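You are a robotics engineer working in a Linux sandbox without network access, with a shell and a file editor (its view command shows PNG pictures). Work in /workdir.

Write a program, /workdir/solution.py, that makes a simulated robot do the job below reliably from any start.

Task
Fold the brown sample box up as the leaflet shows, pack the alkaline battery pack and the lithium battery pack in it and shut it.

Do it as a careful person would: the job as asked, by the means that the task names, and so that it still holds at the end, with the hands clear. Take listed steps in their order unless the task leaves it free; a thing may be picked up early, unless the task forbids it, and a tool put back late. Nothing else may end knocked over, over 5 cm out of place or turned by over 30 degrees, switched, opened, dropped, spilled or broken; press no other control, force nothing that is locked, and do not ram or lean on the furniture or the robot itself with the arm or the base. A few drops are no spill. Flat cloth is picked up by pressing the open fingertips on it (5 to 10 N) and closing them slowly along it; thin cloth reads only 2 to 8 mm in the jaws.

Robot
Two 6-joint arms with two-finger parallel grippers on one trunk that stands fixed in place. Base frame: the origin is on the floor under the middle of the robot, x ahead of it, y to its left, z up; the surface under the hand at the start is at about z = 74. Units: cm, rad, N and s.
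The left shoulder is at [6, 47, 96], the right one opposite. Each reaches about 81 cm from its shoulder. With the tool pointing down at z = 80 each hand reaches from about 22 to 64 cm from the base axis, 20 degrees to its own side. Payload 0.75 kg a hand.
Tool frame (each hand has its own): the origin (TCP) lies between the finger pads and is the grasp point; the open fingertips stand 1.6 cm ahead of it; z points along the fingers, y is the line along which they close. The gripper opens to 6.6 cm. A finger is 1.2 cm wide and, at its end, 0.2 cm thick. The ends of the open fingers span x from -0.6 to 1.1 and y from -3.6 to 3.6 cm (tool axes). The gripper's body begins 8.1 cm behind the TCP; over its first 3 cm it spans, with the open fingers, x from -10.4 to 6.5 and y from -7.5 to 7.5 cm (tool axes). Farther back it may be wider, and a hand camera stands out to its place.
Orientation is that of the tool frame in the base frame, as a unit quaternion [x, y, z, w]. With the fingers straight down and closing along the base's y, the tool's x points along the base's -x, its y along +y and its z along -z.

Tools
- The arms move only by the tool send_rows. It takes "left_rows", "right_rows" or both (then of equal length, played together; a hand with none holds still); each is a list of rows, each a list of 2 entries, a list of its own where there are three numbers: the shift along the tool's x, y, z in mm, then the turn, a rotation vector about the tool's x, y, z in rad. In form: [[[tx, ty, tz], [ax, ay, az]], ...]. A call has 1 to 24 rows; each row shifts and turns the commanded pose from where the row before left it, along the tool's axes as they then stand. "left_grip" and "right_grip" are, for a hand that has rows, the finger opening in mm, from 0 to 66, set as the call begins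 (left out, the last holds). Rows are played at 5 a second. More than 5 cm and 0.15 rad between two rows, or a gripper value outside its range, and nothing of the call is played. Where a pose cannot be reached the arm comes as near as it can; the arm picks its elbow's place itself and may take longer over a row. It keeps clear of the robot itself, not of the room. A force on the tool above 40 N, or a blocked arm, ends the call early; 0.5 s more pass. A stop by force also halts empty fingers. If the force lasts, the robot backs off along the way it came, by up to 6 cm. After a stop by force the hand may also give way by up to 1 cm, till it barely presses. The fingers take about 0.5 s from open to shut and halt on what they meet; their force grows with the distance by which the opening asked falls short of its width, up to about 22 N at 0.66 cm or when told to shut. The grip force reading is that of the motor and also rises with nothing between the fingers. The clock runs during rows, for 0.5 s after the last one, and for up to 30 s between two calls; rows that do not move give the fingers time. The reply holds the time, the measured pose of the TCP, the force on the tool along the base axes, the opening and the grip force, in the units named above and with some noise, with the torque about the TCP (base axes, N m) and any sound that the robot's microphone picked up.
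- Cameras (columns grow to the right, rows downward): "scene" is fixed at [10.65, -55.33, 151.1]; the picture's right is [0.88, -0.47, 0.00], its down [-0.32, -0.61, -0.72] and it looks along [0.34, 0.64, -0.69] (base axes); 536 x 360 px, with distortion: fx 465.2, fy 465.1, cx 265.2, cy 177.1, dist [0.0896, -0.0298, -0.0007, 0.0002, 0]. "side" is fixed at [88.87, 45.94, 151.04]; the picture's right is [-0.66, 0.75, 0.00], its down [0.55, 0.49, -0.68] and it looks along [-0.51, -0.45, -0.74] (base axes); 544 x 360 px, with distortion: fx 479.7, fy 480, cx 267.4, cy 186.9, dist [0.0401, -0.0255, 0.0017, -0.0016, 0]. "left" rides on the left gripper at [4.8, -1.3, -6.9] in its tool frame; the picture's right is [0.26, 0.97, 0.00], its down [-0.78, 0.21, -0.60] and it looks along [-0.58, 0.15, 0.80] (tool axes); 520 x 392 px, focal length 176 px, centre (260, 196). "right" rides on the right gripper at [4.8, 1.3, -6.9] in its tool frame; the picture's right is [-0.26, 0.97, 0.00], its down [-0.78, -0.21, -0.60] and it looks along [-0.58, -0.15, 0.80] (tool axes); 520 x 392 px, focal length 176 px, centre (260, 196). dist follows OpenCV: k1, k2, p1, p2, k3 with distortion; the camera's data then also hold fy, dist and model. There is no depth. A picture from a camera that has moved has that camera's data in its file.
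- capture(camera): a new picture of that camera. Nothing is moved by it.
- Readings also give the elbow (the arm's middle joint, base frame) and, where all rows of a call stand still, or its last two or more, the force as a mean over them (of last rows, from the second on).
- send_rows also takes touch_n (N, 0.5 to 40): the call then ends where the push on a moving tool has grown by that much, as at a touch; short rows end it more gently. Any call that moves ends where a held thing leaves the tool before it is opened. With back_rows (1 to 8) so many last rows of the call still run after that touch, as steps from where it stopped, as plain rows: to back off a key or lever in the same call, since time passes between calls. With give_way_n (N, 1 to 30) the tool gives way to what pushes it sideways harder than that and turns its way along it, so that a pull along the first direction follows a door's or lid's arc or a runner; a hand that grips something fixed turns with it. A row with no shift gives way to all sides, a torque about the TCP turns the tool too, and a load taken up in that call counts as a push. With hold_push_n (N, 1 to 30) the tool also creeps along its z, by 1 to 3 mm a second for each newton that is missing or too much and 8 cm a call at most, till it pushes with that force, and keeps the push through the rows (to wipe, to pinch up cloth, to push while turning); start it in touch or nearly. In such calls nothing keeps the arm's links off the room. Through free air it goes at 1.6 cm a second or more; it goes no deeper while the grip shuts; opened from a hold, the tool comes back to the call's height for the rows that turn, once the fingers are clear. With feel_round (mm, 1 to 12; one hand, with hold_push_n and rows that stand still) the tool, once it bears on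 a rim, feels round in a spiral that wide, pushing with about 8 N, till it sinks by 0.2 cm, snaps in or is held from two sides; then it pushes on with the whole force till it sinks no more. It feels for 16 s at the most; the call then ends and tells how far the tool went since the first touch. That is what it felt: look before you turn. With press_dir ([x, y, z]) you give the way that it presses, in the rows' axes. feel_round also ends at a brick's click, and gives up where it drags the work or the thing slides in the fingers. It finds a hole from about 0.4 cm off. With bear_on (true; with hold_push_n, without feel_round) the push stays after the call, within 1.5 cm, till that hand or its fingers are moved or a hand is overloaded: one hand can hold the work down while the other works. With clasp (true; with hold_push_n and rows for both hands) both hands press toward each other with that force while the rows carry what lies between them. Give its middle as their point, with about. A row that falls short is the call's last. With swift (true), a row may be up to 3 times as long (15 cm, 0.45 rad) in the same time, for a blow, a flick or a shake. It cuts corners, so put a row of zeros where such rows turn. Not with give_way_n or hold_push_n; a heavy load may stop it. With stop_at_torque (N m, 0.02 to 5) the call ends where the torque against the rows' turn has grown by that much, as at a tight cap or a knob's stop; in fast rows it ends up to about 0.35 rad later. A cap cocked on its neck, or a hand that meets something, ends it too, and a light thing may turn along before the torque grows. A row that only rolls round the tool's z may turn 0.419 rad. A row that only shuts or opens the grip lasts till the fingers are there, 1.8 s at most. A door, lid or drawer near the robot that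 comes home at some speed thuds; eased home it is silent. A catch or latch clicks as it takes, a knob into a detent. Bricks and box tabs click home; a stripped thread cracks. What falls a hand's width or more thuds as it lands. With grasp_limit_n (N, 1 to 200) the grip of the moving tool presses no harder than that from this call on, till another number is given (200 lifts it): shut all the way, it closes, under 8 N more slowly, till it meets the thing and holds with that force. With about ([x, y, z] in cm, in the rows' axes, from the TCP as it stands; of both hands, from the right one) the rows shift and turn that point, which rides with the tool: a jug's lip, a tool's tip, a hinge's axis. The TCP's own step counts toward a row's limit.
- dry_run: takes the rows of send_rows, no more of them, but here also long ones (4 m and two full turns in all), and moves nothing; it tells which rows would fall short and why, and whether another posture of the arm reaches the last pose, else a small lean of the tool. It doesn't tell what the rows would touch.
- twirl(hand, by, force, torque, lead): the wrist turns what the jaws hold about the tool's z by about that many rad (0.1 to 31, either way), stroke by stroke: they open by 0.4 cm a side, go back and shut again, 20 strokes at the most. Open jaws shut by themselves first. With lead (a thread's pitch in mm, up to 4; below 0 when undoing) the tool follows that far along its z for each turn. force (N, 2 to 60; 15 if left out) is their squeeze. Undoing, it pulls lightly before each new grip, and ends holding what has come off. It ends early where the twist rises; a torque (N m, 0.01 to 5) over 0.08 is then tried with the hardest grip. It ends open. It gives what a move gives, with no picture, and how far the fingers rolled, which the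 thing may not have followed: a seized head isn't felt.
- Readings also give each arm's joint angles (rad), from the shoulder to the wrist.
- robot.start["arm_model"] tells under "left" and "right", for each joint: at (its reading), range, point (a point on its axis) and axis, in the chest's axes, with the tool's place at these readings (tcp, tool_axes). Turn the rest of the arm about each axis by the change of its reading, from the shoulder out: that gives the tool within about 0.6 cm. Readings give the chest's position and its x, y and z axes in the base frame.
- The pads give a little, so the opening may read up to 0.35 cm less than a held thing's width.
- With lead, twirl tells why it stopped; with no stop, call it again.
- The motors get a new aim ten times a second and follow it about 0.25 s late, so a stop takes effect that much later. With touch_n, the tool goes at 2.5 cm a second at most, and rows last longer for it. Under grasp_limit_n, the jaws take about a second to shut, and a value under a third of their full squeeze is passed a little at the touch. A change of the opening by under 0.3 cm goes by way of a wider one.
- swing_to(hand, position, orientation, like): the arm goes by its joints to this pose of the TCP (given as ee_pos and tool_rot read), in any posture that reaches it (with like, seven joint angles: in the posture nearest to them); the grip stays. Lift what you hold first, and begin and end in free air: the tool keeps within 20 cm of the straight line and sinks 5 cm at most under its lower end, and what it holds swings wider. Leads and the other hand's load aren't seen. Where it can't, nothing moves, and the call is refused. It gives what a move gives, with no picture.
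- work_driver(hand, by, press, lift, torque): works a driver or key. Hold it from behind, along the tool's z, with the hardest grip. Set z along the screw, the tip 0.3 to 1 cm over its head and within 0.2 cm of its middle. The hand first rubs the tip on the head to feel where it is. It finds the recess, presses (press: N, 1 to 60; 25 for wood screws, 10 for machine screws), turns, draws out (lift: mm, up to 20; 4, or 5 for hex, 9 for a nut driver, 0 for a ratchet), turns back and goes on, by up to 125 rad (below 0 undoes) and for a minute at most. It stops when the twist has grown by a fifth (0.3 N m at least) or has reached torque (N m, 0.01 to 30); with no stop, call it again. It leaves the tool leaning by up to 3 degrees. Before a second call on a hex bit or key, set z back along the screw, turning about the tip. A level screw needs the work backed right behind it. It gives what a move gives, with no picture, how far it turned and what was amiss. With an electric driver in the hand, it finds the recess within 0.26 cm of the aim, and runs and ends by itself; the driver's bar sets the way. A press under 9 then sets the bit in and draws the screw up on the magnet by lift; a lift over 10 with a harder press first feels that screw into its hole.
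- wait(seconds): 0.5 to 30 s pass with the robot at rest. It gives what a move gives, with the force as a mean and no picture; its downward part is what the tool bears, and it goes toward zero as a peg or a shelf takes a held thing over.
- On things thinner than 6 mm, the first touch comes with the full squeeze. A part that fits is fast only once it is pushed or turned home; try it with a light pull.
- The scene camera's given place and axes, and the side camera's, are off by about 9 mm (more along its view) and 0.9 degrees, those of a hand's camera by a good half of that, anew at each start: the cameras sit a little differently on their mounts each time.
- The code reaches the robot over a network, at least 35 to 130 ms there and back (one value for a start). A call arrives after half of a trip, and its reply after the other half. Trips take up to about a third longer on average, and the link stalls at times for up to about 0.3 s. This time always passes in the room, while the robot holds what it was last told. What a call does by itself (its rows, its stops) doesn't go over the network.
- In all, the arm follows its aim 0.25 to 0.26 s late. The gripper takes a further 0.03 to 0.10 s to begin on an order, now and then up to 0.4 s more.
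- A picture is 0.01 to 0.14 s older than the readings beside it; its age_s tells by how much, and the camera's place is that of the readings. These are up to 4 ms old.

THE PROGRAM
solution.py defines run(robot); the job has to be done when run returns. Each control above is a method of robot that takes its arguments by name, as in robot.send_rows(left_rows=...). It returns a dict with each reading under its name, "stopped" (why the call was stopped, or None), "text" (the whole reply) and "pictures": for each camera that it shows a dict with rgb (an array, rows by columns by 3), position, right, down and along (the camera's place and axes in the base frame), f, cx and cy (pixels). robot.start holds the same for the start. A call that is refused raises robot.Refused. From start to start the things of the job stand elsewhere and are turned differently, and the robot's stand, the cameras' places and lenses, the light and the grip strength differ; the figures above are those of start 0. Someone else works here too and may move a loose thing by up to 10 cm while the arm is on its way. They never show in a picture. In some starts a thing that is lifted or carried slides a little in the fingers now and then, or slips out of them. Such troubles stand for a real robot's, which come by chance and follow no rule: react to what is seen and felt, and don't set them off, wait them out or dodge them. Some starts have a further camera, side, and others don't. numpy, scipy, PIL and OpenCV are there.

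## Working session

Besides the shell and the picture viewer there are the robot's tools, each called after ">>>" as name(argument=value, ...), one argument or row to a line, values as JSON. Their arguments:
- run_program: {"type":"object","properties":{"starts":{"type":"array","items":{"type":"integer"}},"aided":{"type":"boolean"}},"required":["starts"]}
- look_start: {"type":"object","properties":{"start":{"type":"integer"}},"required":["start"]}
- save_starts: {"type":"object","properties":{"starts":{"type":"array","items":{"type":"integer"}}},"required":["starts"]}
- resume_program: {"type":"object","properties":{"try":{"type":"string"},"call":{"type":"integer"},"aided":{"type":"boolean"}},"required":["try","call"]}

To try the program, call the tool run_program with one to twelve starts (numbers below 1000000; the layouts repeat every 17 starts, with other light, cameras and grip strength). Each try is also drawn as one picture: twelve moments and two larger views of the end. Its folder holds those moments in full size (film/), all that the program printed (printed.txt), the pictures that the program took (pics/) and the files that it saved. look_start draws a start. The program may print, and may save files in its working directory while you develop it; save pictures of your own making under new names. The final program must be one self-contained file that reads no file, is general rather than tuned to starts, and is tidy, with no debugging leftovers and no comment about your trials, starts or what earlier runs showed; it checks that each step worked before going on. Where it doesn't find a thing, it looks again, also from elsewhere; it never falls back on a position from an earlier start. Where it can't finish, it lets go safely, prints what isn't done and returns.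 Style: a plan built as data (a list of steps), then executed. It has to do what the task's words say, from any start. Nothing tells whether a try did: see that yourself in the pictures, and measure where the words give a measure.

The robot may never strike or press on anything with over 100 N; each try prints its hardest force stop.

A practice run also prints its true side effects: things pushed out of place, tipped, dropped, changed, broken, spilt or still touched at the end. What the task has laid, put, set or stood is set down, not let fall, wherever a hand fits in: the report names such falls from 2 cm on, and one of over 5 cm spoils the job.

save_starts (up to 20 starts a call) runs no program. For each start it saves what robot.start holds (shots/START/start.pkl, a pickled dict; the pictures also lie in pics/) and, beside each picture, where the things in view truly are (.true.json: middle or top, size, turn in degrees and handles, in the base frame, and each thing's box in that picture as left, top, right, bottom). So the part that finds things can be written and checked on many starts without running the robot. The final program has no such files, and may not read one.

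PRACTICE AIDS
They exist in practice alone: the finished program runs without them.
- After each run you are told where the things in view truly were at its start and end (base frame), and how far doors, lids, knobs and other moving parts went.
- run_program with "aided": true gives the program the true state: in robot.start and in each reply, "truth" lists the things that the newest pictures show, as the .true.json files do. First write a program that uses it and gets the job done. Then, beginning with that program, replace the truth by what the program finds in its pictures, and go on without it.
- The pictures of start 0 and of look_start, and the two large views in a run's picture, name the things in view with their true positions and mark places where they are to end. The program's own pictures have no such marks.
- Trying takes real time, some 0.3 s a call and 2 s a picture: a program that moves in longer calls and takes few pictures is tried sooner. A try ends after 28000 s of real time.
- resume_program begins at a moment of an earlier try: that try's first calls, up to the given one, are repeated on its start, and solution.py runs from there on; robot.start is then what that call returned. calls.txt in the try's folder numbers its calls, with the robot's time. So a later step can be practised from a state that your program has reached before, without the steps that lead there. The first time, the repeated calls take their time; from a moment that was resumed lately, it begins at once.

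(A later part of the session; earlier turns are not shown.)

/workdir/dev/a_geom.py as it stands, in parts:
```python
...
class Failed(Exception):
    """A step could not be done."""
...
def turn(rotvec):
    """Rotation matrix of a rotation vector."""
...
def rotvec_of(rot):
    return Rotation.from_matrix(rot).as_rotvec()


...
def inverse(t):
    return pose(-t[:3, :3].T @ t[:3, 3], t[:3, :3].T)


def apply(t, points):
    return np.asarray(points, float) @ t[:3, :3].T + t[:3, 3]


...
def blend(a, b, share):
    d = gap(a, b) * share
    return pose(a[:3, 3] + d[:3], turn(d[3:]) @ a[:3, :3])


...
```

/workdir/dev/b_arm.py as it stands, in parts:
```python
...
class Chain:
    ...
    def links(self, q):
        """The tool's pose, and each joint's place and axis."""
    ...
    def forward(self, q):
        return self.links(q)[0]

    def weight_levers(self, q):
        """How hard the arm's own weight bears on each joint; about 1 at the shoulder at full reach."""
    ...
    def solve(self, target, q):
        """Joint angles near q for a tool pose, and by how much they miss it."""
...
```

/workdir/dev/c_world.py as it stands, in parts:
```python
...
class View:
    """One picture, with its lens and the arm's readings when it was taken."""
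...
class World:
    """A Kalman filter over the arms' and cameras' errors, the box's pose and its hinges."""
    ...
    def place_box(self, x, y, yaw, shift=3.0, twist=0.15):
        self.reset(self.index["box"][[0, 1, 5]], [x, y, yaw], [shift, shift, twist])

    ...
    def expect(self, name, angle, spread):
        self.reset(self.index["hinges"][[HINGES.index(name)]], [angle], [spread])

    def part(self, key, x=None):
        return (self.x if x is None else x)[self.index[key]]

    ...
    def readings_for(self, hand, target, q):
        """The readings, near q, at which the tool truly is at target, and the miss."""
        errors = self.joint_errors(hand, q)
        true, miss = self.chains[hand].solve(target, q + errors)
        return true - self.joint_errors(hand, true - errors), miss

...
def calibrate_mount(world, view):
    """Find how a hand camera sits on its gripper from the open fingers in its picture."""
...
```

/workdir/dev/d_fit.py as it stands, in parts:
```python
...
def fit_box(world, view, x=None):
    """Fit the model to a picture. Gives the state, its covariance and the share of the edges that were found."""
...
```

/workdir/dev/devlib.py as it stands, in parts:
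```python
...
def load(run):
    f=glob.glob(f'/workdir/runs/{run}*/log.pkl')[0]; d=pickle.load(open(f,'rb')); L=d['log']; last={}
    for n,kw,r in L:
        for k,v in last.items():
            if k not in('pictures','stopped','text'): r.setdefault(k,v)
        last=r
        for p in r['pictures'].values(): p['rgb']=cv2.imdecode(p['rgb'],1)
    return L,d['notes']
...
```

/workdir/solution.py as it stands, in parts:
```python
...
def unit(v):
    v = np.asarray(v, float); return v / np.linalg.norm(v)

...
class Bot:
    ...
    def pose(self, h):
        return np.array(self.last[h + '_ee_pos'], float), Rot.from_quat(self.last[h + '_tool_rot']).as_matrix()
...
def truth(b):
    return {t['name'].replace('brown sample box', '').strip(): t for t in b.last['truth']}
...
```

View /workdir/v/a.png

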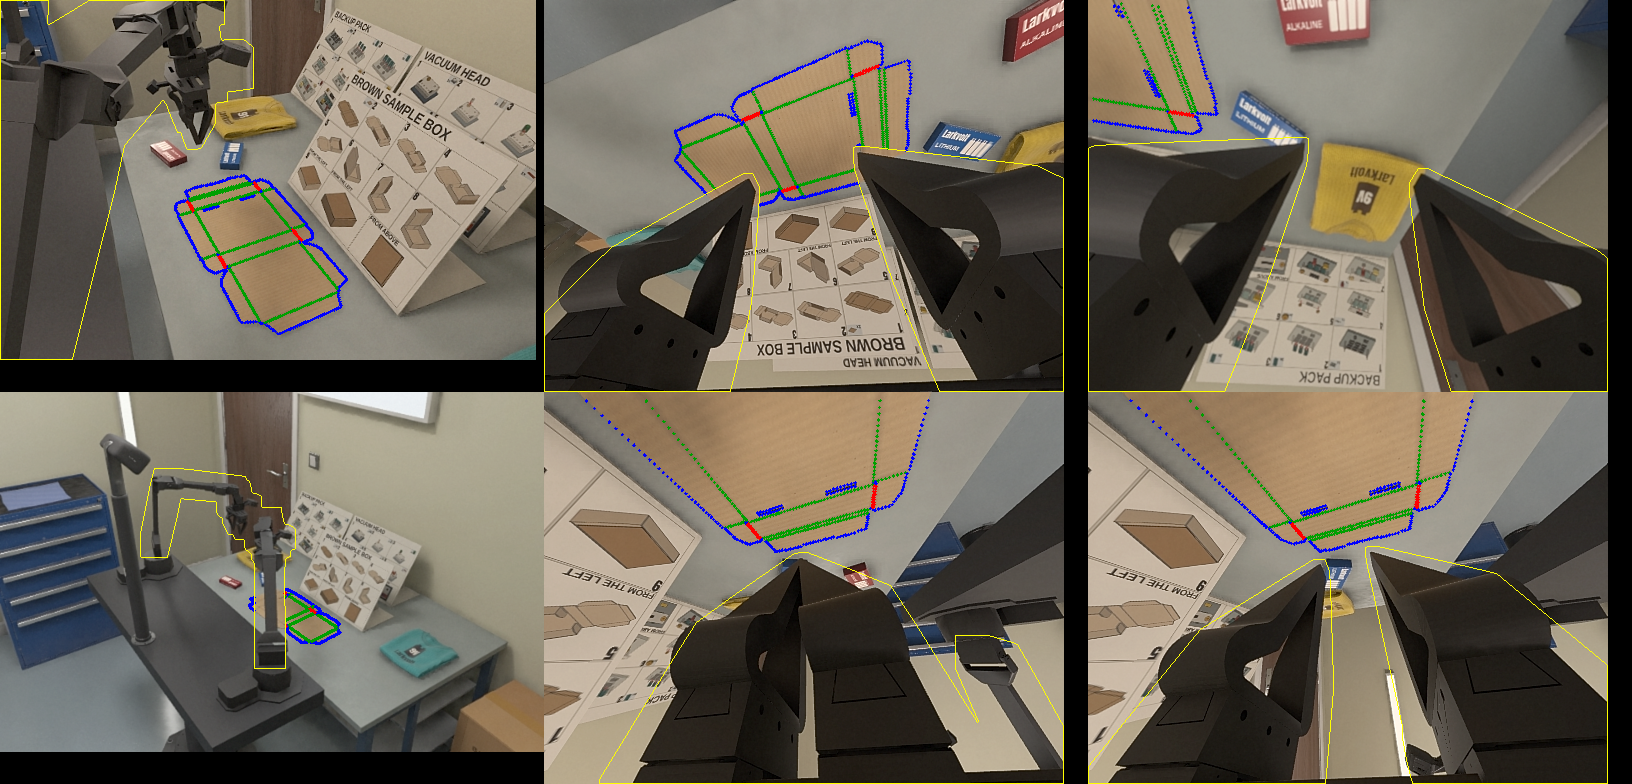

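```bash
cd /workdir/dev; cat > e_move.py <<'E'
# ---------------------------------------------------------------- moving

STIFFNESS = np.array([150, 265, 230, 40, 50, 30]) * 100.0    # N cm / rad
FRICTION = np.radians([0.2, 0.35, 0.48, 0.3, 0.33, 0.3])
LOADED_FRICTION = np.radians([0, 1.0, 0, 0, 0, 0])
DROOP = np.radians([0, 0.85, 0.1, 0, 0, 0])


class Aim:
    """A pose that a tool is to truly reach, at so many cm a row, pressing with a force (N, base axes)."""

    def __init__(self, tool, pace=3.0, press=(0, 0, 0)):
        self.tool, self.pace, self.press = tool, pace, np.array(press, float)


class Arm:
    """Turns aims into rows, leading each joint by the angle that its friction holds it back."""

    def __init__(self, world, hand, q):
        self.world, self.hand, self.chain = world, hand, world.chains[hand]
        self.lag = np.zeros((2, 6))
        self.restart(q, self.chain.forward(q))

    def restart(self, q, command):
        self.q, self.command, self.way, self.press = q, command, np.zeros(6), np.zeros(3)

    def lead(self, q, way, press):
        levers = self.chain.weight_levers(q)
        tool, points, axes = self.chain.links(q)
        torque = np.cross(axes, apply(tool, [TIP_X, 0, TIP_Z]) - points) @ press
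        learnt = (self.lag[0] * (1 - way) + self.lag[1] * (1 + way)) / 2
        return way * (FRICTION + LOADED_FRICTION * np.abs(levers)) - DROOP * levers + learnt + torque / STIFFNESS

    def stations(self, aims, q):
        """The joint readings and force for each row along the aims."""
        here, press, out = self.world.tool(self.hand, q), self.press, []
        for aim in aims:
            d = gap(here, aim.tool)
            count = int(np.ceil(max(np.linalg.norm(d[:3]) / aim.pace, np.linalg.norm(d[3:]) / min(0.11, 0.1 * aim.pace),
                                    np.linalg.norm(aim.press - press) / 4, 0.5)))
            for share in np.arange(1, count + 1) / count:
                q, miss = self.world.readings_for(self.hand, blend(here, aim.tool, share), q)
                if miss > 0.3:
                    raise Failed(f"the {self.hand} hand cannot reach {np.round(aim.tool[:3, 3], 1)}")
                out.append((q, press + share * (aim.press - press)))
            here, press = aim.tool, aim.press
        return out

    def commands(self, stations, q):
        """The commanded poses that bring the arm from readings q through the stations."""
        out, way = [], self.way
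        for target, press in stations:
            way = np.clip(way + (target - q) / 0.001, -1, 1)
            q = target
            out.append((self.chain.forward(q + self.lead(q, way, press)), q, way, press))
        return out

    def learn(self, before, q):
        """Take in how far the joints that just ran freely have fallen short."""
        ran = (np.abs(self.way) == 1) & ((q - before) * self.way > 0.004)
        short = np.clip(self.q - q, -0.01, 0.01) * ran
        self.lag += 0.5 * short * np.array([self.way < 0, self.way > 0])


def row_between(a, b):
    step = inverse(a) @ b
    return [(10 * step[:3, 3]).tolist(), rotvec_of(step[:3, :3]).tolist()]


class Rig:
    """The robot, driven by true poses."""

    def __init__(self, robot):
        self.robot = robot
        self.world = World(robot.start)
        self.read(robot.start)
        self.arms = {hand: Arm(self.world, hand, self.joints[hand]) for hand in HANDS}

    def read(self, reply):
        self.reply = reply
        self.joints = {hand: np.array(reply[hand + "_joint angles"])[JOINTS] for hand in HANDS}
        self.widths = {hand: reply[hand + "_gripper_width"] for hand in HANDS}

    def tool(self, hand):
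        return self.world.tool(hand, self.joints[hand])

    def view(self, camera):
        return View(camera, self.robot.capture(camera=camera)["pictures"][camera], self.joints, self.widths)

    def swing(self, hand, target):
        """Go through free air by the joints; afterwards the commanded pose is known."""
        arm = self.arms[hand]
        q, _ = self.world.readings_for(hand, target, self.joints[hand])
        command = arm.chain.forward(q)
        self.read(self.robot.swing_to(hand=hand, position=command[:3, 3].tolist(),
                                      orientation=Rotation.from_matrix(command[:3, :3]).as_quat().tolist(),
                                      like=np.insert(q, 2, 0).tolist()))
        arm.restart(q, command)

    def move(self, aims, grips=None, free=False):
        """Play {hand: [Aim, ...]} together; grips gives {hand: opening in cm}."""
        grips = grips or {}
        plans = {}
        for hand, path in aims.items():
            arm, q = self.arms[hand], self.joints[hand]
            plans[hand] = arm.commands(arm.stations(path, q), q)
        last = {hand: self.arms[hand].command for hand in plans}
        rows = []
        for i in range(max(len(plan) for plan in plans.values())):
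            states = {hand: plan[min(i, len(plan) - 1)] for hand, plan in plans.items()}
            steps = [gap(last[hand], states[hand][0]) for hand in plans]
            count = int(max(max(np.linalg.norm(d[:3]) / 4.8, np.linalg.norm(d[3:]) / 0.145) for d in steps)) + 1
            for share in np.arange(1, count + 1) / count:
                rows.append({hand: (blend(last[hand], s[0], share), *s[1:]) for hand, s in states.items()})
            last = {hand: state[0] for hand, state in states.items()}
        for first in range(0, len(rows), 24):
            call, before = {}, self.joints
            for hand in plans:
                arm = self.arms[hand]
                call[hand + "_rows"] = []
                for row in rows[first:first + 24]:
                    call[hand + "_rows"].append(row_between(arm.command, row[hand][0]))
                    arm.command, arm.q, arm.way, arm.press = row[hand]
                if hand in grips:
                    call[hand + "_grip"] = 10 * grips[hand]
            self.read(self.robot.send_rows(**call))
            if self.reply["stopped"]:
                raise Failed(f"a move was stopped: {self.reply['stopped']}")
            for hand in plans if free else ():
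                self.arms[hand].learn(before[hand], self.joints[hand])


E
cat > rec.py <<'E'
import pickle, traceback, builtins
np.set_printoptions(precision=2, suppress=True, linewidth=200)
LOGF = open('log.txt', 'w')
def say(*a):
    builtins.print(*a, file=LOGF, flush=True)
class Rec:
    """development wrapper: logs every call"""
    def __init__(s, robot):
        s._r = robot; s.start = robot.start; s.Refused = robot.Refused; s.log = [('start', {}, s._slim(robot.start))]; s.notes = {}; s.truth = {}; s.clock = 0; s._t(robot.start)
    def _t(s, r):
        s.clock = r.get('clock', s.clock)
        s.fresh = {t['name'].replace('brown sample box', '').strip(): t for t in r.get('truth', [])}
        s.truth.update(s.fresh)
    def _slim(s, r):
        o = {k: v for k, v in r.items() if k not in ('pictures',)}
        o['pictures'] = {c: dict(p) for c, p in r.get('pictures', {}).items()}
        for p in o['pictures'].values():
            p['rgb'] = cv2.imencode('.png', p['rgb'])[1]
        return o
    def __getattr__(s, n):
        def f(**kw):
            r = getattr(s._r, n)(**kw); s.log.append((n, kw, s._slim(r))); s._t(r); return r
        return f
    def save(s):
        pickle.dump({'log': s.log, 'notes': s.notes}, open('log.pkl', 'wb'))
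    def state(s):
        T = s.fresh
        a = ' '.join('%s=%.0f' % (''.join(w[0] for w in n.split()) + n[-1] * (n[-4:] == 'flap'), t['now']) for n, t in sorted(T.items()) if 'now' in t and abs(t['now']) > 0.5)
        x = T.get('')
        return '#%d t=%.0f box %s %s/%s | %s' % (len(s.log) - 1, s.clock, x and x['centre'], x and x['yaw'], x and x['tilt'], a)
TRUE_NAME = {'front wall': 'front', 'wall top': 'top', 'inner wall': 'inner', 'back wall': 'back', 'lid': 'lid', 'lid flap': 'flap'}
for _n, _s in (('right', 1), ('left', -1)):
    TRUE_NAME.update({_n + ' side': ('side', _s), _n + ' lid wing': ('wing', _s), _n + ' front ear': ('ear', _s, -1), _n + ' back ear': ('ear', _s, 1)})
def true_box(T):
    t = T['']; yaw = np.radians(t['yaw']); c = np.array(t['centre'][:2])
    return c[0], c[1], yaw
E
cat > xlib.py <<'E'
def hand_rot(lean, camera, side=0):
    """lean: horizontal vector (deg) the hand's body leans toward; camera: heading of the camera side"""
    x = unit(camera); z = -EZ
    R = np.column_stack([x, np.cross(z, x), z])
    return turn(np.radians(np.cross(EZ, [lean[0], lean[1], 0]))) @ R
class X:
    def __init__(s, robot):
        s.r = robot; s.rig = Rig(robot); s.w = s.rig.world
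        s.w.place_box(*true_box(robot.truth), 0.1, 0.006)
        if robot.start['clock'] < 1:
            vs = {c: View(c, p, s.rig.joints, s.rig.widths) for c, p in robot.start['pictures'].items()}
            for h in HANDS: say('mount', calibrate_mount(s.w, vs[h]))
            for c in vs: s.fit(vs[c])
    def sync(s):
        for n, t in s.r.fresh.items():
            if n in TRUE_NAME: s.w.expect(TRUE_NAME[n], t['now'], .3)
    def fit(s, v):
        s.sync()
        x, cov, sh = fit_box(s.w, v)
        msg = ''
        if v.camera in HANDS:
            tipb = lambda x: apply(inverse(s.w.box(x)) @ s.w.tool(v.camera, v.joints[v.camera], x), [.39, 0, 1.6])
            msg = tipb(x) - tipb(s.w.x)
        if sh > .5: s.w.x, s.w.cov = x, cov
        s.r.notes[len(s.r.log) - 1] = (s.w.x.copy(), s.w.cov.copy())
        say('  look', v.camera, round(sh, 2), msg, s.w.part('box')[:3], np.degrees(s.w.part('box')[5]).round(1))
    def look(s, *cams):
        for c in cams: s.fit(s.rig.view(c))
    def snap(s, *cams):
        for c in cams:
            s.rig.view(c); s.r.notes[len(s.r.log) - 1] = (s.w.x.copy(), s.w.cov.copy())
    def T(s, p, R, fy=0):
        """tool pose for the fingertip's lowest corner level at p"""
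        p = np.array(p, float) + EZ * TIP_HALF * abs(R[2, 0])
        return s.w.box() @ pose(p - R @ [TIP_X, fy, TIP_Z], R)
    def tip(s, h, fy=0):
        t = inverse(s.w.box()) @ s.rig.tool(h)
        return apply(t, [TIP_X, fy, TIP_Z]) - EZ * TIP_HALF * abs(t[2, 0])
    def go(s, h, pts, R, pace=3., press=0, fy=0, grip=None, free=None):
        if np.ndim(pts) == 1: pts = [pts]
        s.rig.move({h: [Aim(s.T(p, R, fy), pace, -press * EZ) for p in pts]}, None if grip is None else {h: grip}, free=(pts[-1][2] > 4.5) if free is None else free)
        say(h[0], np.array(pts[-1], float), 'err', s.tip(h, fy) - pts[-1], 'F', s.rig.reply[h + '_ft_force'], s.r.state())
def run(robot):
    robot = Rec(robot)
    try: run2(X(robot))
    except Exception: say(traceback.format_exc()); print(traceback.format_exc()[-600:])
    finally: robot.save()
E
cat > x4.py <<'E'
def run2(s):
    RL = hand_rot((0, -28), EY); RR = hand_rot((0, 20), -EY)
    s.rig.swing('left', s.T((0, -14, 18), RL)); say(s.tip('left'), s.r.state())
    s.rig.swing('right', s.T((8, 14, 18), RR)); say(s.tip('right'), s.r.state())
    s.go('left', (0, -12, 16), RL); s.go('right', (8, 10, 16), RR); s.look('left', 'right')
    s.go('left', (0, -4, 5), RL, grip=0); s.go('right', (13, 3, 5), RR, grip=0); s.look('left', 'right')
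    s.go('left', (0, -4, 1), RL, 1, free=True); s.go('left', (0, -4, .25), RL, .4)
    for f in (3, 6, 10): s.go('left', (0, -4, .25), RL, .4, press=f)
    s.go('right', (13, 2, 1), RR, 1, free=True); s.look('right')
    s.go('right', (13, 2, 0), RR, .4); s.go('right', (13, 2, 0), RR, .4, press=2);  s.look('right')
    for x in (12.4, 12, 11.6, 11.2): s.go('right', (x, 2, 0), RR, .3, press=2)
    s.look('right')
    for x, z in ((11.2, .3), (11.2, .6), (11.1, 1), (10.8, 1.5), (10.2, 2), (9.5, 2.4), (8.5, 2.6)): s.go('right', (x, 2, z), RR, .3)
    s.snap('right', 'left', 'scene')
    s.go('right', (12.5, 2, 4), RR, 1)
    s.snap('right')
E
cat > build.sh <<'E'
#!/bin/bash
cd /workdir/dev; cat [a-z]_*.py rec.py "$@" > ../solution.py; python3 -m py_compile ../solution.py; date
E
chmod +x build.sh; ./build.sh xlib.py x4.py
```

```text
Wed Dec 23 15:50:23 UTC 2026
```

>>> run_program(
  starts=[6],
  aided=true,
)

```text
start 6: the program ran to its end; ended at 42 s after 37 calls; force stops 0; side effects: sample box is still touched; picture: runs/005_start6/film.png
truly, at the start (base frame, cm): brown sample box middle [43.4, -2.2, 74.1], turned -176.0 degrees; alkaline battery pack middle [34.4, 30.0, 74.9], turned 106.0 degrees; brown sample box inside top [43.4, -2.4, 74.3], turned -176.0 degrees; lithium battery pack middle [49.7, 22.7, 74.9], turned 64.0 degrees; brown sample box right side middle [33.4, -2.9, 74.1], turned to 0.0 degrees (shut 90.0, open 0.0); brown sample box right front ear middle [32.7, 6.6, 74.1], turned to 0.0 degrees (shut 90.0, open 0.0); brown sample box right back ear middle [34.1, -12.3, 74.1], turned to 0.0 degrees (shut 90.0, open 0.0); brown sample box front wall middle [42.7, 7.3, 74.1], turned to -0.0 degrees (shut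 90.0, open 0.0); brown sample box back wall middle [44.1, -11.7, 74.1], turned to -0.0 degrees (shut 90.0, open 0.0); brown sample box wall top middle [42.6, 9.5, 74.1], turned to 0.0 degrees (shut 90.0, open 0.0); brown sample box inner wall middle [42.4, 11.6, 74.1], turned to 0.0 degrees (shut 90.0, open 0.0); brown sample box left side middle [53.4, -1.5, 74.1], turned to 0.0 degrees (shut 90.0, open 0.0); brown sample box right lid wing middle [35.7, -21.6, 74.1], turned to 0.0 degrees (shut 90.0, open 0.0); yellow t-shirt middle [61.5, 42.0, 75.1], its own corners (two of the hem, then the upper outer ends) [[73.5, 44.4, 75.3], [73.3, 37.8, 74.9], [64.7, 35.0, 74.9], [64.8, 49.2, 75.1]], the middle of its top edge [74.0, 42.2, 74.8], 27% lying open; brown sample box lid middle [44.8, -20.7, 74.1], turned to -0.0 degrees (shut 90.0, open 0.0); brown sample box left front ear middle [52.7, 8.1, 74.1], turned to 0.0 degrees (shut 90.0, open 0.0)
truly, at the end (base frame, cm): brown sample box middle [43.4, -2.0, 74.1], turned -175.0 degrees; alkaline battery pack middle [34.4, 30.0, 74.9], turned 106.0 degrees; brown sample box inside top [43.4, -2.2, 74.3], turned -175.0 degrees; lithium battery pack middle [49.7, 22.7, 74.9], turned 64.0 degrees; brown sample box front wall middle [42.6, 7.5, 74.1], turned to 0.0 degrees (shut 90.0, open 0.0); brown sample box right side middle [33.4, -2.8, 74.2], turned to 1.4 degrees (shut 90.0, open 0.0); brown sample box wall top middle [42.4, 9.7, 74.2], turned to -0.0 degrees (shut 90.0, open 0.0); brown sample box right back ear middle [34.2, -12.3, 74.2], turned to 0.0 degrees (shut 90.0, open 0.0); brown sample box inner wall middle [42.3, 11.8, 74.2], turned to -0.0 degrees (shut 90.0, open 0.0); brown sample box left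 front ear middle [52.6, 8.4, 74.2], turned to 0.0 degrees (shut 90.0, open 0.0); brown sample box right front ear middle [32.7, 6.7, 74.2], turned to 0.0 degrees (shut 90.0, open 0.0); brown sample box left side middle [53.4, -1.2, 74.1], turned to 0.0 degrees (shut 90.0, open 0.0); brown sample box back wall middle [44.2, -11.5, 74.1], turned to 0.0 degrees (shut 90.0, open 0.0); brown sample box right lid wing middle [35.9, -21.5, 74.1], turned to 0.0 degrees (shut 90.0, open 0.0); brown sample box left back ear middle [54.1, -10.6, 74.1], turned to 0.0 degrees (shut 90.0, open 0.0); brown sample box lid middle [44.9, -20.5, 74.1], turned to -0.0 degrees (shut 90.0, open 0.0)
truly, parts that move: brown sample box right side turns from 90 (shut) to 0 (open) degrees: 0 at the start, 0 to 1.5 on the way, 1.4 at the end; brown sample box right front ear turns from 90 (shut) to 0 (open) degrees: 0 at the start, 0 to 0 on the way, 0 at the end; brown sample box right back ear turns from 90 (shut) to 0 (open) degrees: 0 at the start, 0 to 0 on the way, 0 at the end; brown sample box front wall turns from 90 (shut) to 0 (open) degrees: -0 at the start, -0 to -0 on the way, 0 at the end; brown sample box back wall turns from 90 (shut) to 0 (open) degrees: -0 at the start, -0 to -0 on the way, 0 at the end; brown sample box wall top turns from 90 (shut) to 0 (open) degrees: 0 at the start, 0 to 0 on the way, -0 at the end; brown sample box inner wall turns from 90 (shut) to 0 (open) degrees: 0 at the start, 0 to 0 on the way, -0 at the end; brown sample box left side turns from 90 (shut) to 0 (open) degrees: 0 at the start, 0 to 0 on the way, 0 at the end
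```

```bash
cd /workdir/runs; cat $(ls -d * | tail -1)/log.txt
```

```text
mount True
mount True
  look scene 0.98  [43.41 -2.22 -0.02] -175.9
  look right 0.98 [ 0.08 -0.99 -0.16] [43.44 -2.21  0.01] -175.9
  look left 1.0 [-0.09  0.37  0.29] [43.45 -2.21  0.01] -175.9
  look side 0.9  [43.45 -2.21  0.01] -175.8
[  0.31 -14.51  17.36] #1 t=5 box [43.4, -2.2, 74.1] -176.0/0 | 
[ 8.24 14.08 16.48] #2 t=7 box [43.4, -2.2, 74.1] -176.0/0 | 
l [  0. -12.  16.] err [ 0.39 -0.14 -0.59] F [-8.3, 6.2, 0.5] #3 t=8 box [43.4, -2.2, 74.1] -176.0/0 | 
r [ 8. 10. 16.] err [ 0.27  0.23 -0.64] F [-6.9, -6.9, 0.5] #4 t=9 box [43.4, -2.2, 74.1] -176.0/0 | 
  look left 1.0 [-0.24 -0.21 -0.17] [43.44 -2.21 -0.  ] -175.8
  look right 0.98 [-0.21 -0.01  0.32] [43.47 -2.18 -0.  ] -175.7
l [ 0. -4.  5.] err [ 0.07 -0.31 -0.48] F [-8.8, 8.7, 3.3] #7 t=12 box [43.4, -2.2, 74.1] -176.0/0 | 
r [13.  3.  5.] err [ 0.1   0.09 -0.37] F [-5.0, -6.7, 4.5] #8 t=13 box [43.4, -2.2, 74.1] -176.0/0 | 
  look left 0.97 [-0.04 -0.07 -0.1 ] [43.48 -2.19 -0.01] -175.7
  look right 1.0 [-0.03 -0.09 -0.03] [43.5  -2.18  0.04] -175.7
l [ 0. -4.  1.] err [-0.02  0.02 -0.24] F [-5.8, 7.7, 5.2] #11 t=16 box [43.4, -2.2, 74.1] -176.0/0 | 
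l [ 0.   -4.    0.25] err [-0.03  0.12  0.28] F [-5.8, 8.0, 7.1] #12 t=17 box [43.4, -2.2, 74.1] -176.0/0 | 
l [ 0.   -4.    0.25] err [-0.03  0.12  0.28] F [-0.6, -1.3, 10.3] #13 t=18 box [43.4, -2.2, 74.1] -176.0/0 | 
l [ 0.   -4.    0.25] err [-0.11  0.08  0.3 ] F [1.0, -3.0, 11.1] #14 t=18 box [43.4, -2.2, 74.1] -176.0/0 | 
l [ 0.   -4.    0.25] err [-0.11  0.08  0.3 ] F [8.8, -11.1, 16.8] #15 t=19 box [43.4, -2.2, 74.1] -176.0/0 | 
r [13.  2.  1.] err [ 0.07 -0.03 -0.23] F [-4.8, -6.4, 4.9] #16 t=20 box [43.4, -2.2, 74.1] -176.0/0 | 
  look right 1.0 [0.01 0.02 0.  ] [43.5  -2.18  0.03] -175.7
r [13.  2.  0.] err [ 0.11 -0.07  0.25] F [-7.9, -9.5, 10.4] #18 t=22 box [43.4, -2.2, 74.1] -176.0/0 | 
r [13.  2.  0.] err [ 0.07 -0.09  0.2 ] F [-11.6, -11.0, 12.3] #19 t=22 box [43.4, -2.1, 74.1] -176.0/0 | 
  look right 0.95 [-0.01  0.02  0.01] [43.5  -2.18  0.03] -175.7
r [12.4  2.   0. ] err [ 0.62 -0.03  0.19] F [-14.3, -12.4, 15.7] #21 t=24 box [43.4, -2.1, 74.1] -176.0/0 | 
r [12.  2.  0.] err [ 0.76 -0.24  0.25] F [-14.9, -12.4, 14.6] #22 t=25 box [43.3, -2.1, 74.1] -176.0/0 | 
r [11.6  2.   0. ] err [ 1.03 -0.24  0.16] F [-14.0, -9.7, 15.2] #23 t=27 box [43.3, -2.1, 74.1] -176.0/0 | 
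r [11.2  2.   0. ] err [ 1.01 -0.39  0.21] F [-16.2, -11.3, 13.4] #24 t=28 box [43.3, -2.1, 74.1] -176.0/0 | 
  look right 0.9 [-0.01  0.01  0.01] [43.5  -2.19  0.02] -175.7
r [11.2  2.   0.3] err [ 0.8  -0.36 -0.1 ] F [-11.9, -8.4, 10.8] #26 t=30 box [43.3, -2.1, 74.1] -176.0/0 | 
r [11.2  2.   0.6] err [ 0.82 -0.29 -0.4 ] F [1.4, 11.3, -2.4] #27 t=31 box [43.3, -2.1, 74.1] -176.0/0 | 
r [11.1  2.   1. ] err [ 0.88 -0.06 -0.66] F [-5.3, 1.6, -6.4] #28 t=33 box [43.4, -2.1, 74.1] -176.0/0 | rs=1
r [10.8  2.   1.5] err [ 1.13  0.01 -1.01] F [-7.9, -0.8, -1.2] #29 t=35 box [43.4, -2.0, 74.1] -175.0/0 | rs=2
r [10.2  2.   2. ] err [ 0.1   0.2  -0.68] F [-1.9, -1.2, -5.3] #30 t=37 box [43.4, -2.0, 74.1] -175.0/0 | rs=1
r [9.5 2.  2.4] err [ 0.15  0.14 -0.55] F [-1.3, -1.0, -4.9] #31 t=38 box [43.4, -2.0, 74.1] -175.0/0 | rs=1
r [8.5 2.  2.6] err [-0.05  0.02  0.08] F [-4.6, -4.0, -2.7] #32 t=40 box [43.4, -2.0, 74.1] -175.0/0 | rs=1
r [12.5  2.   4. ] err [ 0.24  0.29 -0.76] F [7.2, 7.1, -5.1] #36 t=42 box [43.4, -2.0, 74.1] -175.0/0 | rs=1
```

```bash
cd /workdir/dev; cat > an7.py <<'E'
from devlib import *
def joint_log(run):
    L,N=load(run); w=World(L[0][2]); cmd={}; out=[]; prev={}
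    for i,(n,kw,r) in enumerate(L):
        if n=='swing_to': cmd[kw['hand']]=pose(kw['position'],Rotation.from_quat(kw['orientation']).as_matrix()); hs=[kw['hand']]
        elif n=='send_rows':
            hs=[h for h in HANDS if h+'_rows' in kw and h in cmd]
            for h in hs:
                for a,b in kw[h+'_rows']: cmd[h]=cmd[h]@pose(np.array(a)/10,turn(np.array(b)))
        else: hs=[]
        for h in hs:
            q=np.array(r[h+'_joint angles'])[JOINTS]; c=w.chains[h]; qc,_=c.solve(cmd[h],q); tool,P,A=c.links(q)
            out.append((i,h,q,q-prev.get(h,q),q-qc,c.weight_levers(q),np.cross(A,tool[:3,3]-P)@r[h+'_ft_force']/100,tool[2,3])); prev[h]=q
    return out
if __name__=='__main__':
    for o in joint_log(sys.argv[1]): print(o[0],o[1][0],'dq',np.degrees(o[3]).round(1),'err',np.degrees(o[4]),'lev',o[5][1:3],'tau',o[6][:3].round(1))
E
python3 an7.py 005
```

```text
1 l dq [0. 0. 0. 0. 0. 0.] err [-0.2  -0.03  1.09 -0.14  0.02 -0.73] lev [0.7  0.37] tau [ 0.4 -0.1  2.8]
2 r dq [0. 0. 0. 0. 0. 0.] err [ 0.23  2.15 -0.24 -0.49  0.44 -0.29] lev [0.6  0.35] tau [-0.8 -0.2 -3.3]
3 l dq [ 2.4  4.  -2.3  0.2 -2.6  2.1] err [ 0.01 -0.21  1.12 -0.45  0.32  0.08] lev [0.73 0.36] tau [0.7 0.3 3. ]
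4 r dq [ 4.5  3.8 -3.1  0.1 -3.3  4.6] err [-0.25  0.15  0.81 -0.09  0.67 -0.18] lev [0.64 0.35] tau [0.2 0.2 2.9]
7 l dq [  6.9  19.8 -12.4   1.7  -9.5   2.3] err [-0.29 -0.09  1.23 -0.03  0.26 -0.16] lev [0.86 0.34] tau [0.6 0.1 3.1]
8 r dq [ 12.2  13.2   3.4   3.5 -19.5   4.6] err [-0.19  0.27  0.68 -0.3   0.43 -0.11] lev [0.7  0.29] tau [ 0.3 -0.8  2.1]
11 l dq [ 0.3  4.5 -0.6  2.6 -3.9 -3.6] err [-0.2   0.12  0.86 -0.02  0.17  0.16] lev [0.88 0.33] tau [-0.3 -1.1  1.8]
12 l dq [ 0.1  0.3  0.   0.2 -0.6 -0.2] err [-0.09 -0.33  0.4  -0.34  0.2   0.56] lev [0.88 0.33] tau [-0.4 -2.1  1.3]
13 l dq [ 0.   0.   0.   0.   0.  -0.1] err [ 0.27 -0.7  -0.33 -0.1  -0.06  0.52] lev [0.88 0.33] tau [ 0.7 -6.  -3.3]
14 l dq [-0.1  0.   0.   0.2  0.  -0.3] err [ 0.19 -1.08 -0.96  0.32 -0.33  0.17] lev [0.88 0.33] tau [ 0.7 -6.9 -4.4]
15 l dq [0.  0.  0.  0.  0.  0.1] err [ 0.16 -1.58 -1.27  0.64 -0.64  0.11] lev [0.88 0.33] tau [  0.2 -12.4 -10.2]
16 r dq [ 1.   5.9 -1.3  2.9 -4.9 -2.8] err [-0.08  0.31  0.76 -0.12  0.02  0.14] lev [0.73 0.27] tau [ 0.3 -0.7  2. ]
18 r dq [-0.1  0.8 -0.2  1.  -0.4 -1.5] err [ 0.28 -0.18  0.78 -0.06  0.53 -0.24] lev [0.74 0.27] tau [ 0.8 -2.4  2.5]
19 r dq [ 0.   0.1 -0.1 -0.1  0.   0.2] err [ 0.28 -0.26  0.53  0.42  0.48 -0.43] lev [0.74 0.27] tau [ 1.9 -2.6  3.4]
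21 r dq [-0.2  0.4 -1.  -0.6  1.6  0.2] err [ 0.64 -0.4   0.67  0.08  0.78 -0.02] lev [0.74 0.27] tau [ 2.6 -3.7  3.7]
22 r dq [-0.2  0.3 -0.7  0.2  0.3 -0.3] err [ 0.87 -0.45  0.7  -0.02  1.19  0.22] lev [0.74 0.27] tau [ 2.9 -3.1  4.1]
23 r dq [-0.1  0.2 -0.2  0.   0.  -0.5] err [ 1.15 -0.56  1.19  0.67  0.72 -0.17] lev [0.75 0.27] tau [ 3.2 -3.9  2.9]
24 r dq [-0.3  0.4 -1.  -0.3  0.5  0.2] err [ 1.25 -0.5   0.95  0.56  0.78 -0.26] lev [0.75 0.28] tau [ 3.6 -2.6  4.3]
26 r dq [-0.2  0.3 -0.6 -0.3  0.7  0.4] err [ 1.    0.37  0.46  0.39  1.15 -0.22] lev [0.76 0.28] tau [ 2.6 -2.4  3. ]
27 r dq [ 0.  -0.1  0.2  0.  -0.2  0.3] err [ 1.    2.23 -0.5   0.66  0.63 -0.19] lev [0.75 0.28] tau [ 2.4 -0.8 -3.3]
28 r dq [-0.2 -0.2 -0.2 -1.   1.   0.9] err [0.92 2.51 0.6  0.08 0.45 0.28] lev [0.75 0.28] tau [2.6 3.5 2.5]
29 r dq [-0.1  0.  -0.5 -0.6  1.   0.1] err [ 1.1   2.9   0.63 -0.01  0.55  0.19] lev [0.76 0.28] tau [3.  1.7 2.6]
30 r dq [-1.5 -0.2 -1.7 -1.   1.1  0.4] err [ 0.17  2.77  0.11 -0.38  0.36  0.14] lev [0.76 0.29] tau [0.4 3.  2.2]
31 r dq [-0.6 -0.1 -1.   0.   1.  -0.2] err [ 0.19  2.51  0.45 -0.37  0.04  0.26] lev [0.77 0.29] tau [0.2 2.7 1.9]
32 r dq [-0.9  0.  -2.1 -0.9  1.5 -0.1] err [ 0.23  1.67  0.39 -0.33  0.1   0.33] lev [0.78 0.3 ] tau [0.7 2.4 3. ]
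36 r dq [ 3.8 -4.7  7.8  0.3 -3.1  3.4] err [-0.11  2.55 -0.41 -0.5   0.4   0.15] lev [0.73 0.29] tau [-1.1  0.7 -2.6]
```

```bash
cd /workdir; ls; ls dev; wc -l dev/*.py; cat dev/a_geom.py dev/b_arm.py
```

```text
__pycache__
dev
pics
runs
shots
solution.py
start0
v
a_geom.py
an1.py
an2.py
an3.py
an4.py
an5.py
an6.py
an7.py
b_arm.py
build.sh
c_world.py
d_fit.py
devlib.py
e1.py
e2.py
e3.py
e_move.py
ff.pkl
flatfit.py
kin.py
lib0.py
lib1.py
mont.py
rec.py
t1.py
vis0.py
x4.py
xlib.py
  144 dev/a_geom.py
   15 dev/an1.py
   19 dev/an2.py
   18 dev/an3.py
   43 dev/an4.py
   35 dev/an5.py
   19 dev/an6.py
   16 dev/an7.py
   53 dev/b_arm.py
  173 dev/c_world.py
  190 dev/d_fit.py
   27 dev/devlib.py
   27 dev/e1.py
   26 dev/e2.py
   31 dev/e3.py
  132 dev/e_move.py
   63 dev/flatfit.py
   29 dev/kin.py
   41 dev/lib0.py
   17 dev/lib1.py
   13 dev/mont.py
   36 dev/rec.py
   17 dev/t1.py
   22 dev/vis0.py
   16 dev/x4.py
   47 dev/xlib.py
 1269 total
"""Fold the sample box, pack both battery packs in it and shut it.

Lengths are in cm, hinge angles in degrees. The box frame has its origin on the
table under the middle of the box's floor, y toward the lid and z up.
"""
import cv2
import numpy as np
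from scipy.ndimage import gaussian_filter, map_coordinates
from scipy.spatial.transform import Rotation

HANDS = ("left", "right")
TABLE_Z = 74.0
EX, EY, EZ = np.eye(3)


class Failed(Exception):
    """A step could not be done."""


# ---------------------------------------------------------------- geometry

def unit(v):
    v = np.asarray(v, float)
    return v / np.linalg.norm(v)


def skew(v):
    return np.array([[0, -v[2], v[1]], [v[2], 0, -v[0]], [-v[1], v[0], 0]])


def turn(rotvec):
    """Rotation matrix of a rotation vector."""
    k = skew(rotvec)
    a = np.linalg.norm(rotvec)
    if a < 1e-9:
        return np.eye(3) + k
    return np.eye(3) + np.sin(a) / a * k + (1 - np.cos(a)) / a ** 2 * k @ k


def rotvec_of(rot):
    return Rotation.from_matrix(rot).as_rotvec()


def pose(position=(0, 0, 0), rot=np.eye(3)):
    t = np.eye(4)
    t[:3, :3], t[:3, 3] = rot, position
    return t


def inverse(t):
    return pose(-t[:3, :3].T @ t[:3, 3], t[:3, :3].T)


def apply(t, points):
    return np.asarray(points, float) @ t[:3, :3].T + t[:3, 3]


def about(point, rotvec):
    """The turn by rotvec about an axis through point."""
    rot = turn(rotvec)
    return pose(point - rot @ point, rot)


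def nudge(six):
    return pose(six[:3], turn(six[3:]))


def gap(a, b):
    """Shift and turn that lead from pose a to pose b, along the outer axes."""
    return np.r_[b[:3, 3] - a[:3, 3], rotvec_of(b[:3, :3] @ a[:3, :3].T)]


def blend(a, b, share):
    d = gap(a, b) * share
    return pose(a[:3, 3] + d[:3], turn(d[3:]) @ a[:3, :3])


def sind(degrees):
    return np.sin(np.radians(degrees))


def cosd(degrees):
    return np.cos(np.radians(degrees))


# ---------------------------------------------------------------- the blank

CARD = 0.25
SIDE_X, END_Y, EAR_Y, WALL = 8.15, 7.65, 7.38, 3.7
TOP_Y, INNER_Y, LID_Y, FLAP_Y, WING_X = -11.35, -12.05, 11.35, 25.6, 7.8


def both_halves(half):
    return half + [(-x, y) for x, y in reversed(half)]


def blank_panels():
    """name -> (parent, point on the hinge, hinge axis, outline when flat)."""
    panels = {
        "floor": (None, (0, 0), EX, both_halves([(SIDE_X, -END_Y), (SIDE_X, END_Y)])),
        "front": ("floor", (0, -END_Y), -EX, both_halves([(8.28, TOP_Y), (8.28, -END_Y)])),
        "top": ("front", (0, TOP_Y), -EX, both_halves([(7.88, INNER_Y), (7.93, TOP_Y)])),
        "inner": ("top", (0, INNER_Y), -EX, both_halves(
            [(2.75, -15.42), (2.9, -15.7), (6.1, -15.7), (6.25, -15.42), (7.63, -15.42), (7.88, INNER_Y)])),
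        "back": ("floor", (0, END_Y), EX, both_halves([(8.25, END_Y), (8.25, LID_Y)])),
        "lid": ("back", (0, LID_Y), EX, both_halves([(WING_X, LID_Y), (WING_X, FLAP_Y)])),
        "flap": ("lid", (0, FLAP_Y), EX, both_halves([(7.33, FLAP_Y), (6.1, 28.5)])),
    }
    ear = [(8.47, EAR_Y), (11.73, EAR_Y), (11.73, 9.95), (10.72, 11.85), (8.47, 11.85)]
    wing = [(WING_X, 12.05), (8.4, 12.15), (9.2, 12.7), (10.1, 13.75), (10.7, 15.0),
            (10.7, 23.85), (WING_X, 25.0)]
    for s in (1, -1):
        side = [(SIDE_X, -EAR_Y), (11.9, -EAR_Y), (11.9, EAR_Y), (SIDE_X, EAR_Y)]
        panels["side", s] = ("floor", (s * SIDE_X, 0), -s * EY, [(s * x, y) for x, y in side])
        panels["wing", s] = ("lid", (s * WING_X, 0), -s * EY, [(s * x, y) for x, y in wing])
        for e in (1, -1):
            panels["ear", s, e] = (("side", s), (0, e * EAR_Y), e * EX, [(s * x, e * y) for x, y in ear])
    return panels


PANELS = blank_panels()
NAMES = list(PANELS)
HINGES = NAMES[1:]
SLOTS = [[(s * x, y) for x, y in ((2.68, -7.13), (6.33, -7.13), (6.33, -6.65), (2.68, -6.65))] for s in (1, -1)]


def hinge_point(name):
    return np.array([*PANELS[name][1], CARD / 2])


def panel_poses(angles):
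    """Where each panel is carried from its flat place, in the box frame."""
    poses = {"floor": np.eye(4)}
    for name in HINGES:
        parent, _, axis, _ = PANELS[name]
        poses[name] = poses[parent] @ about(hinge_point(name), np.radians(angles.get(name, 0)) * axis)
    return poses


def lineage(name):
    """The hinges between the floor and this panel."""
    return [] if name == "floor" else lineage(PANELS[name][0]) + [name]


# ---------------------------------------------------------------- the arms

JOINTS = [0, 1, 3, 4, 5, 6]
TIP_X, TIP_Z, TIP_HALF = 0.39, 1.6, 0.5


class Chain:
    """Kinematics of one arm, as its motors read."""

    def __init__(self, start, hand):
        model = start["arm_model"][hand]
        chest = pose(start["chest position"], Rotation.from_matrix(np.transpose(start["chest axes"])).as_matrix())
        self.at = np.array(model["at"])[JOINTS]
        self.low, self.high = np.array(model["range"])[JOINTS].T
        self.points = apply(chest, np.array(model["point"])[JOINTS])
        self.axes = np.array([unit(a) for a in np.array(model["axis"])[JOINTS]]) @ chest[:3, :3].T
        self.tool = chest @ pose(model["tcp"], Rotation.from_matrix(np.transpose(model["tool_axes"])).as_matrix())

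    def links(self, q):
        """The tool's pose, and each joint's place and axis."""
        t, points, axes = np.eye(4), [], []
        for point, axis, angle in zip(self.points, self.axes, q - self.at):
            points.append(apply(t, point))
            axes.append(t[:3, :3] @ axis)
            t = t @ about(point, axis * angle)
        return t @ self.tool, np.array(points), np.array(axes)

    def forward(self, q):
        return self.links(q)[0]

    def weight_levers(self, q):
        """How hard the arm's own weight bears on each joint; about 1 at the shoulder at full reach."""
        tool, points, axes = self.links(q)
        middles = (points[1] + points[2]) / 2, (points[2] + points[4]) / 2, (points[4] + tool[:3, 3]) / 2
        levers = np.zeros(6)
        for middle, last in zip(middles, (1, 2, 5)):
            levers[:last + 1] += (np.cross(middle - points, -EZ) * axes).sum(1)[:last + 1] / 120
        return levers

    def solve(self, target, q):
        """Joint angles near q for a tool pose, and by how much they miss it."""
        scale = np.array([1, 1, 1, 20, 20, 20])
        for _ in range(60):
            tool, points, axes = self.links(q)
            miss = gap(tool, target) * scale
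            if np.linalg.norm(miss) < 0.005:
                break
            jac = np.hstack([np.cross(axes, tool[:3, 3] - points), 20 * axes]).T
            step = np.linalg.solve(jac.T @ jac + 0.5 * np.eye(6), jac.T @ miss)
            q = np.clip(q + step * min(1, 0.3 / np.abs(step).max()), self.low + 0.06, self.high - 0.06)
        return q, np.linalg.norm(miss)
```

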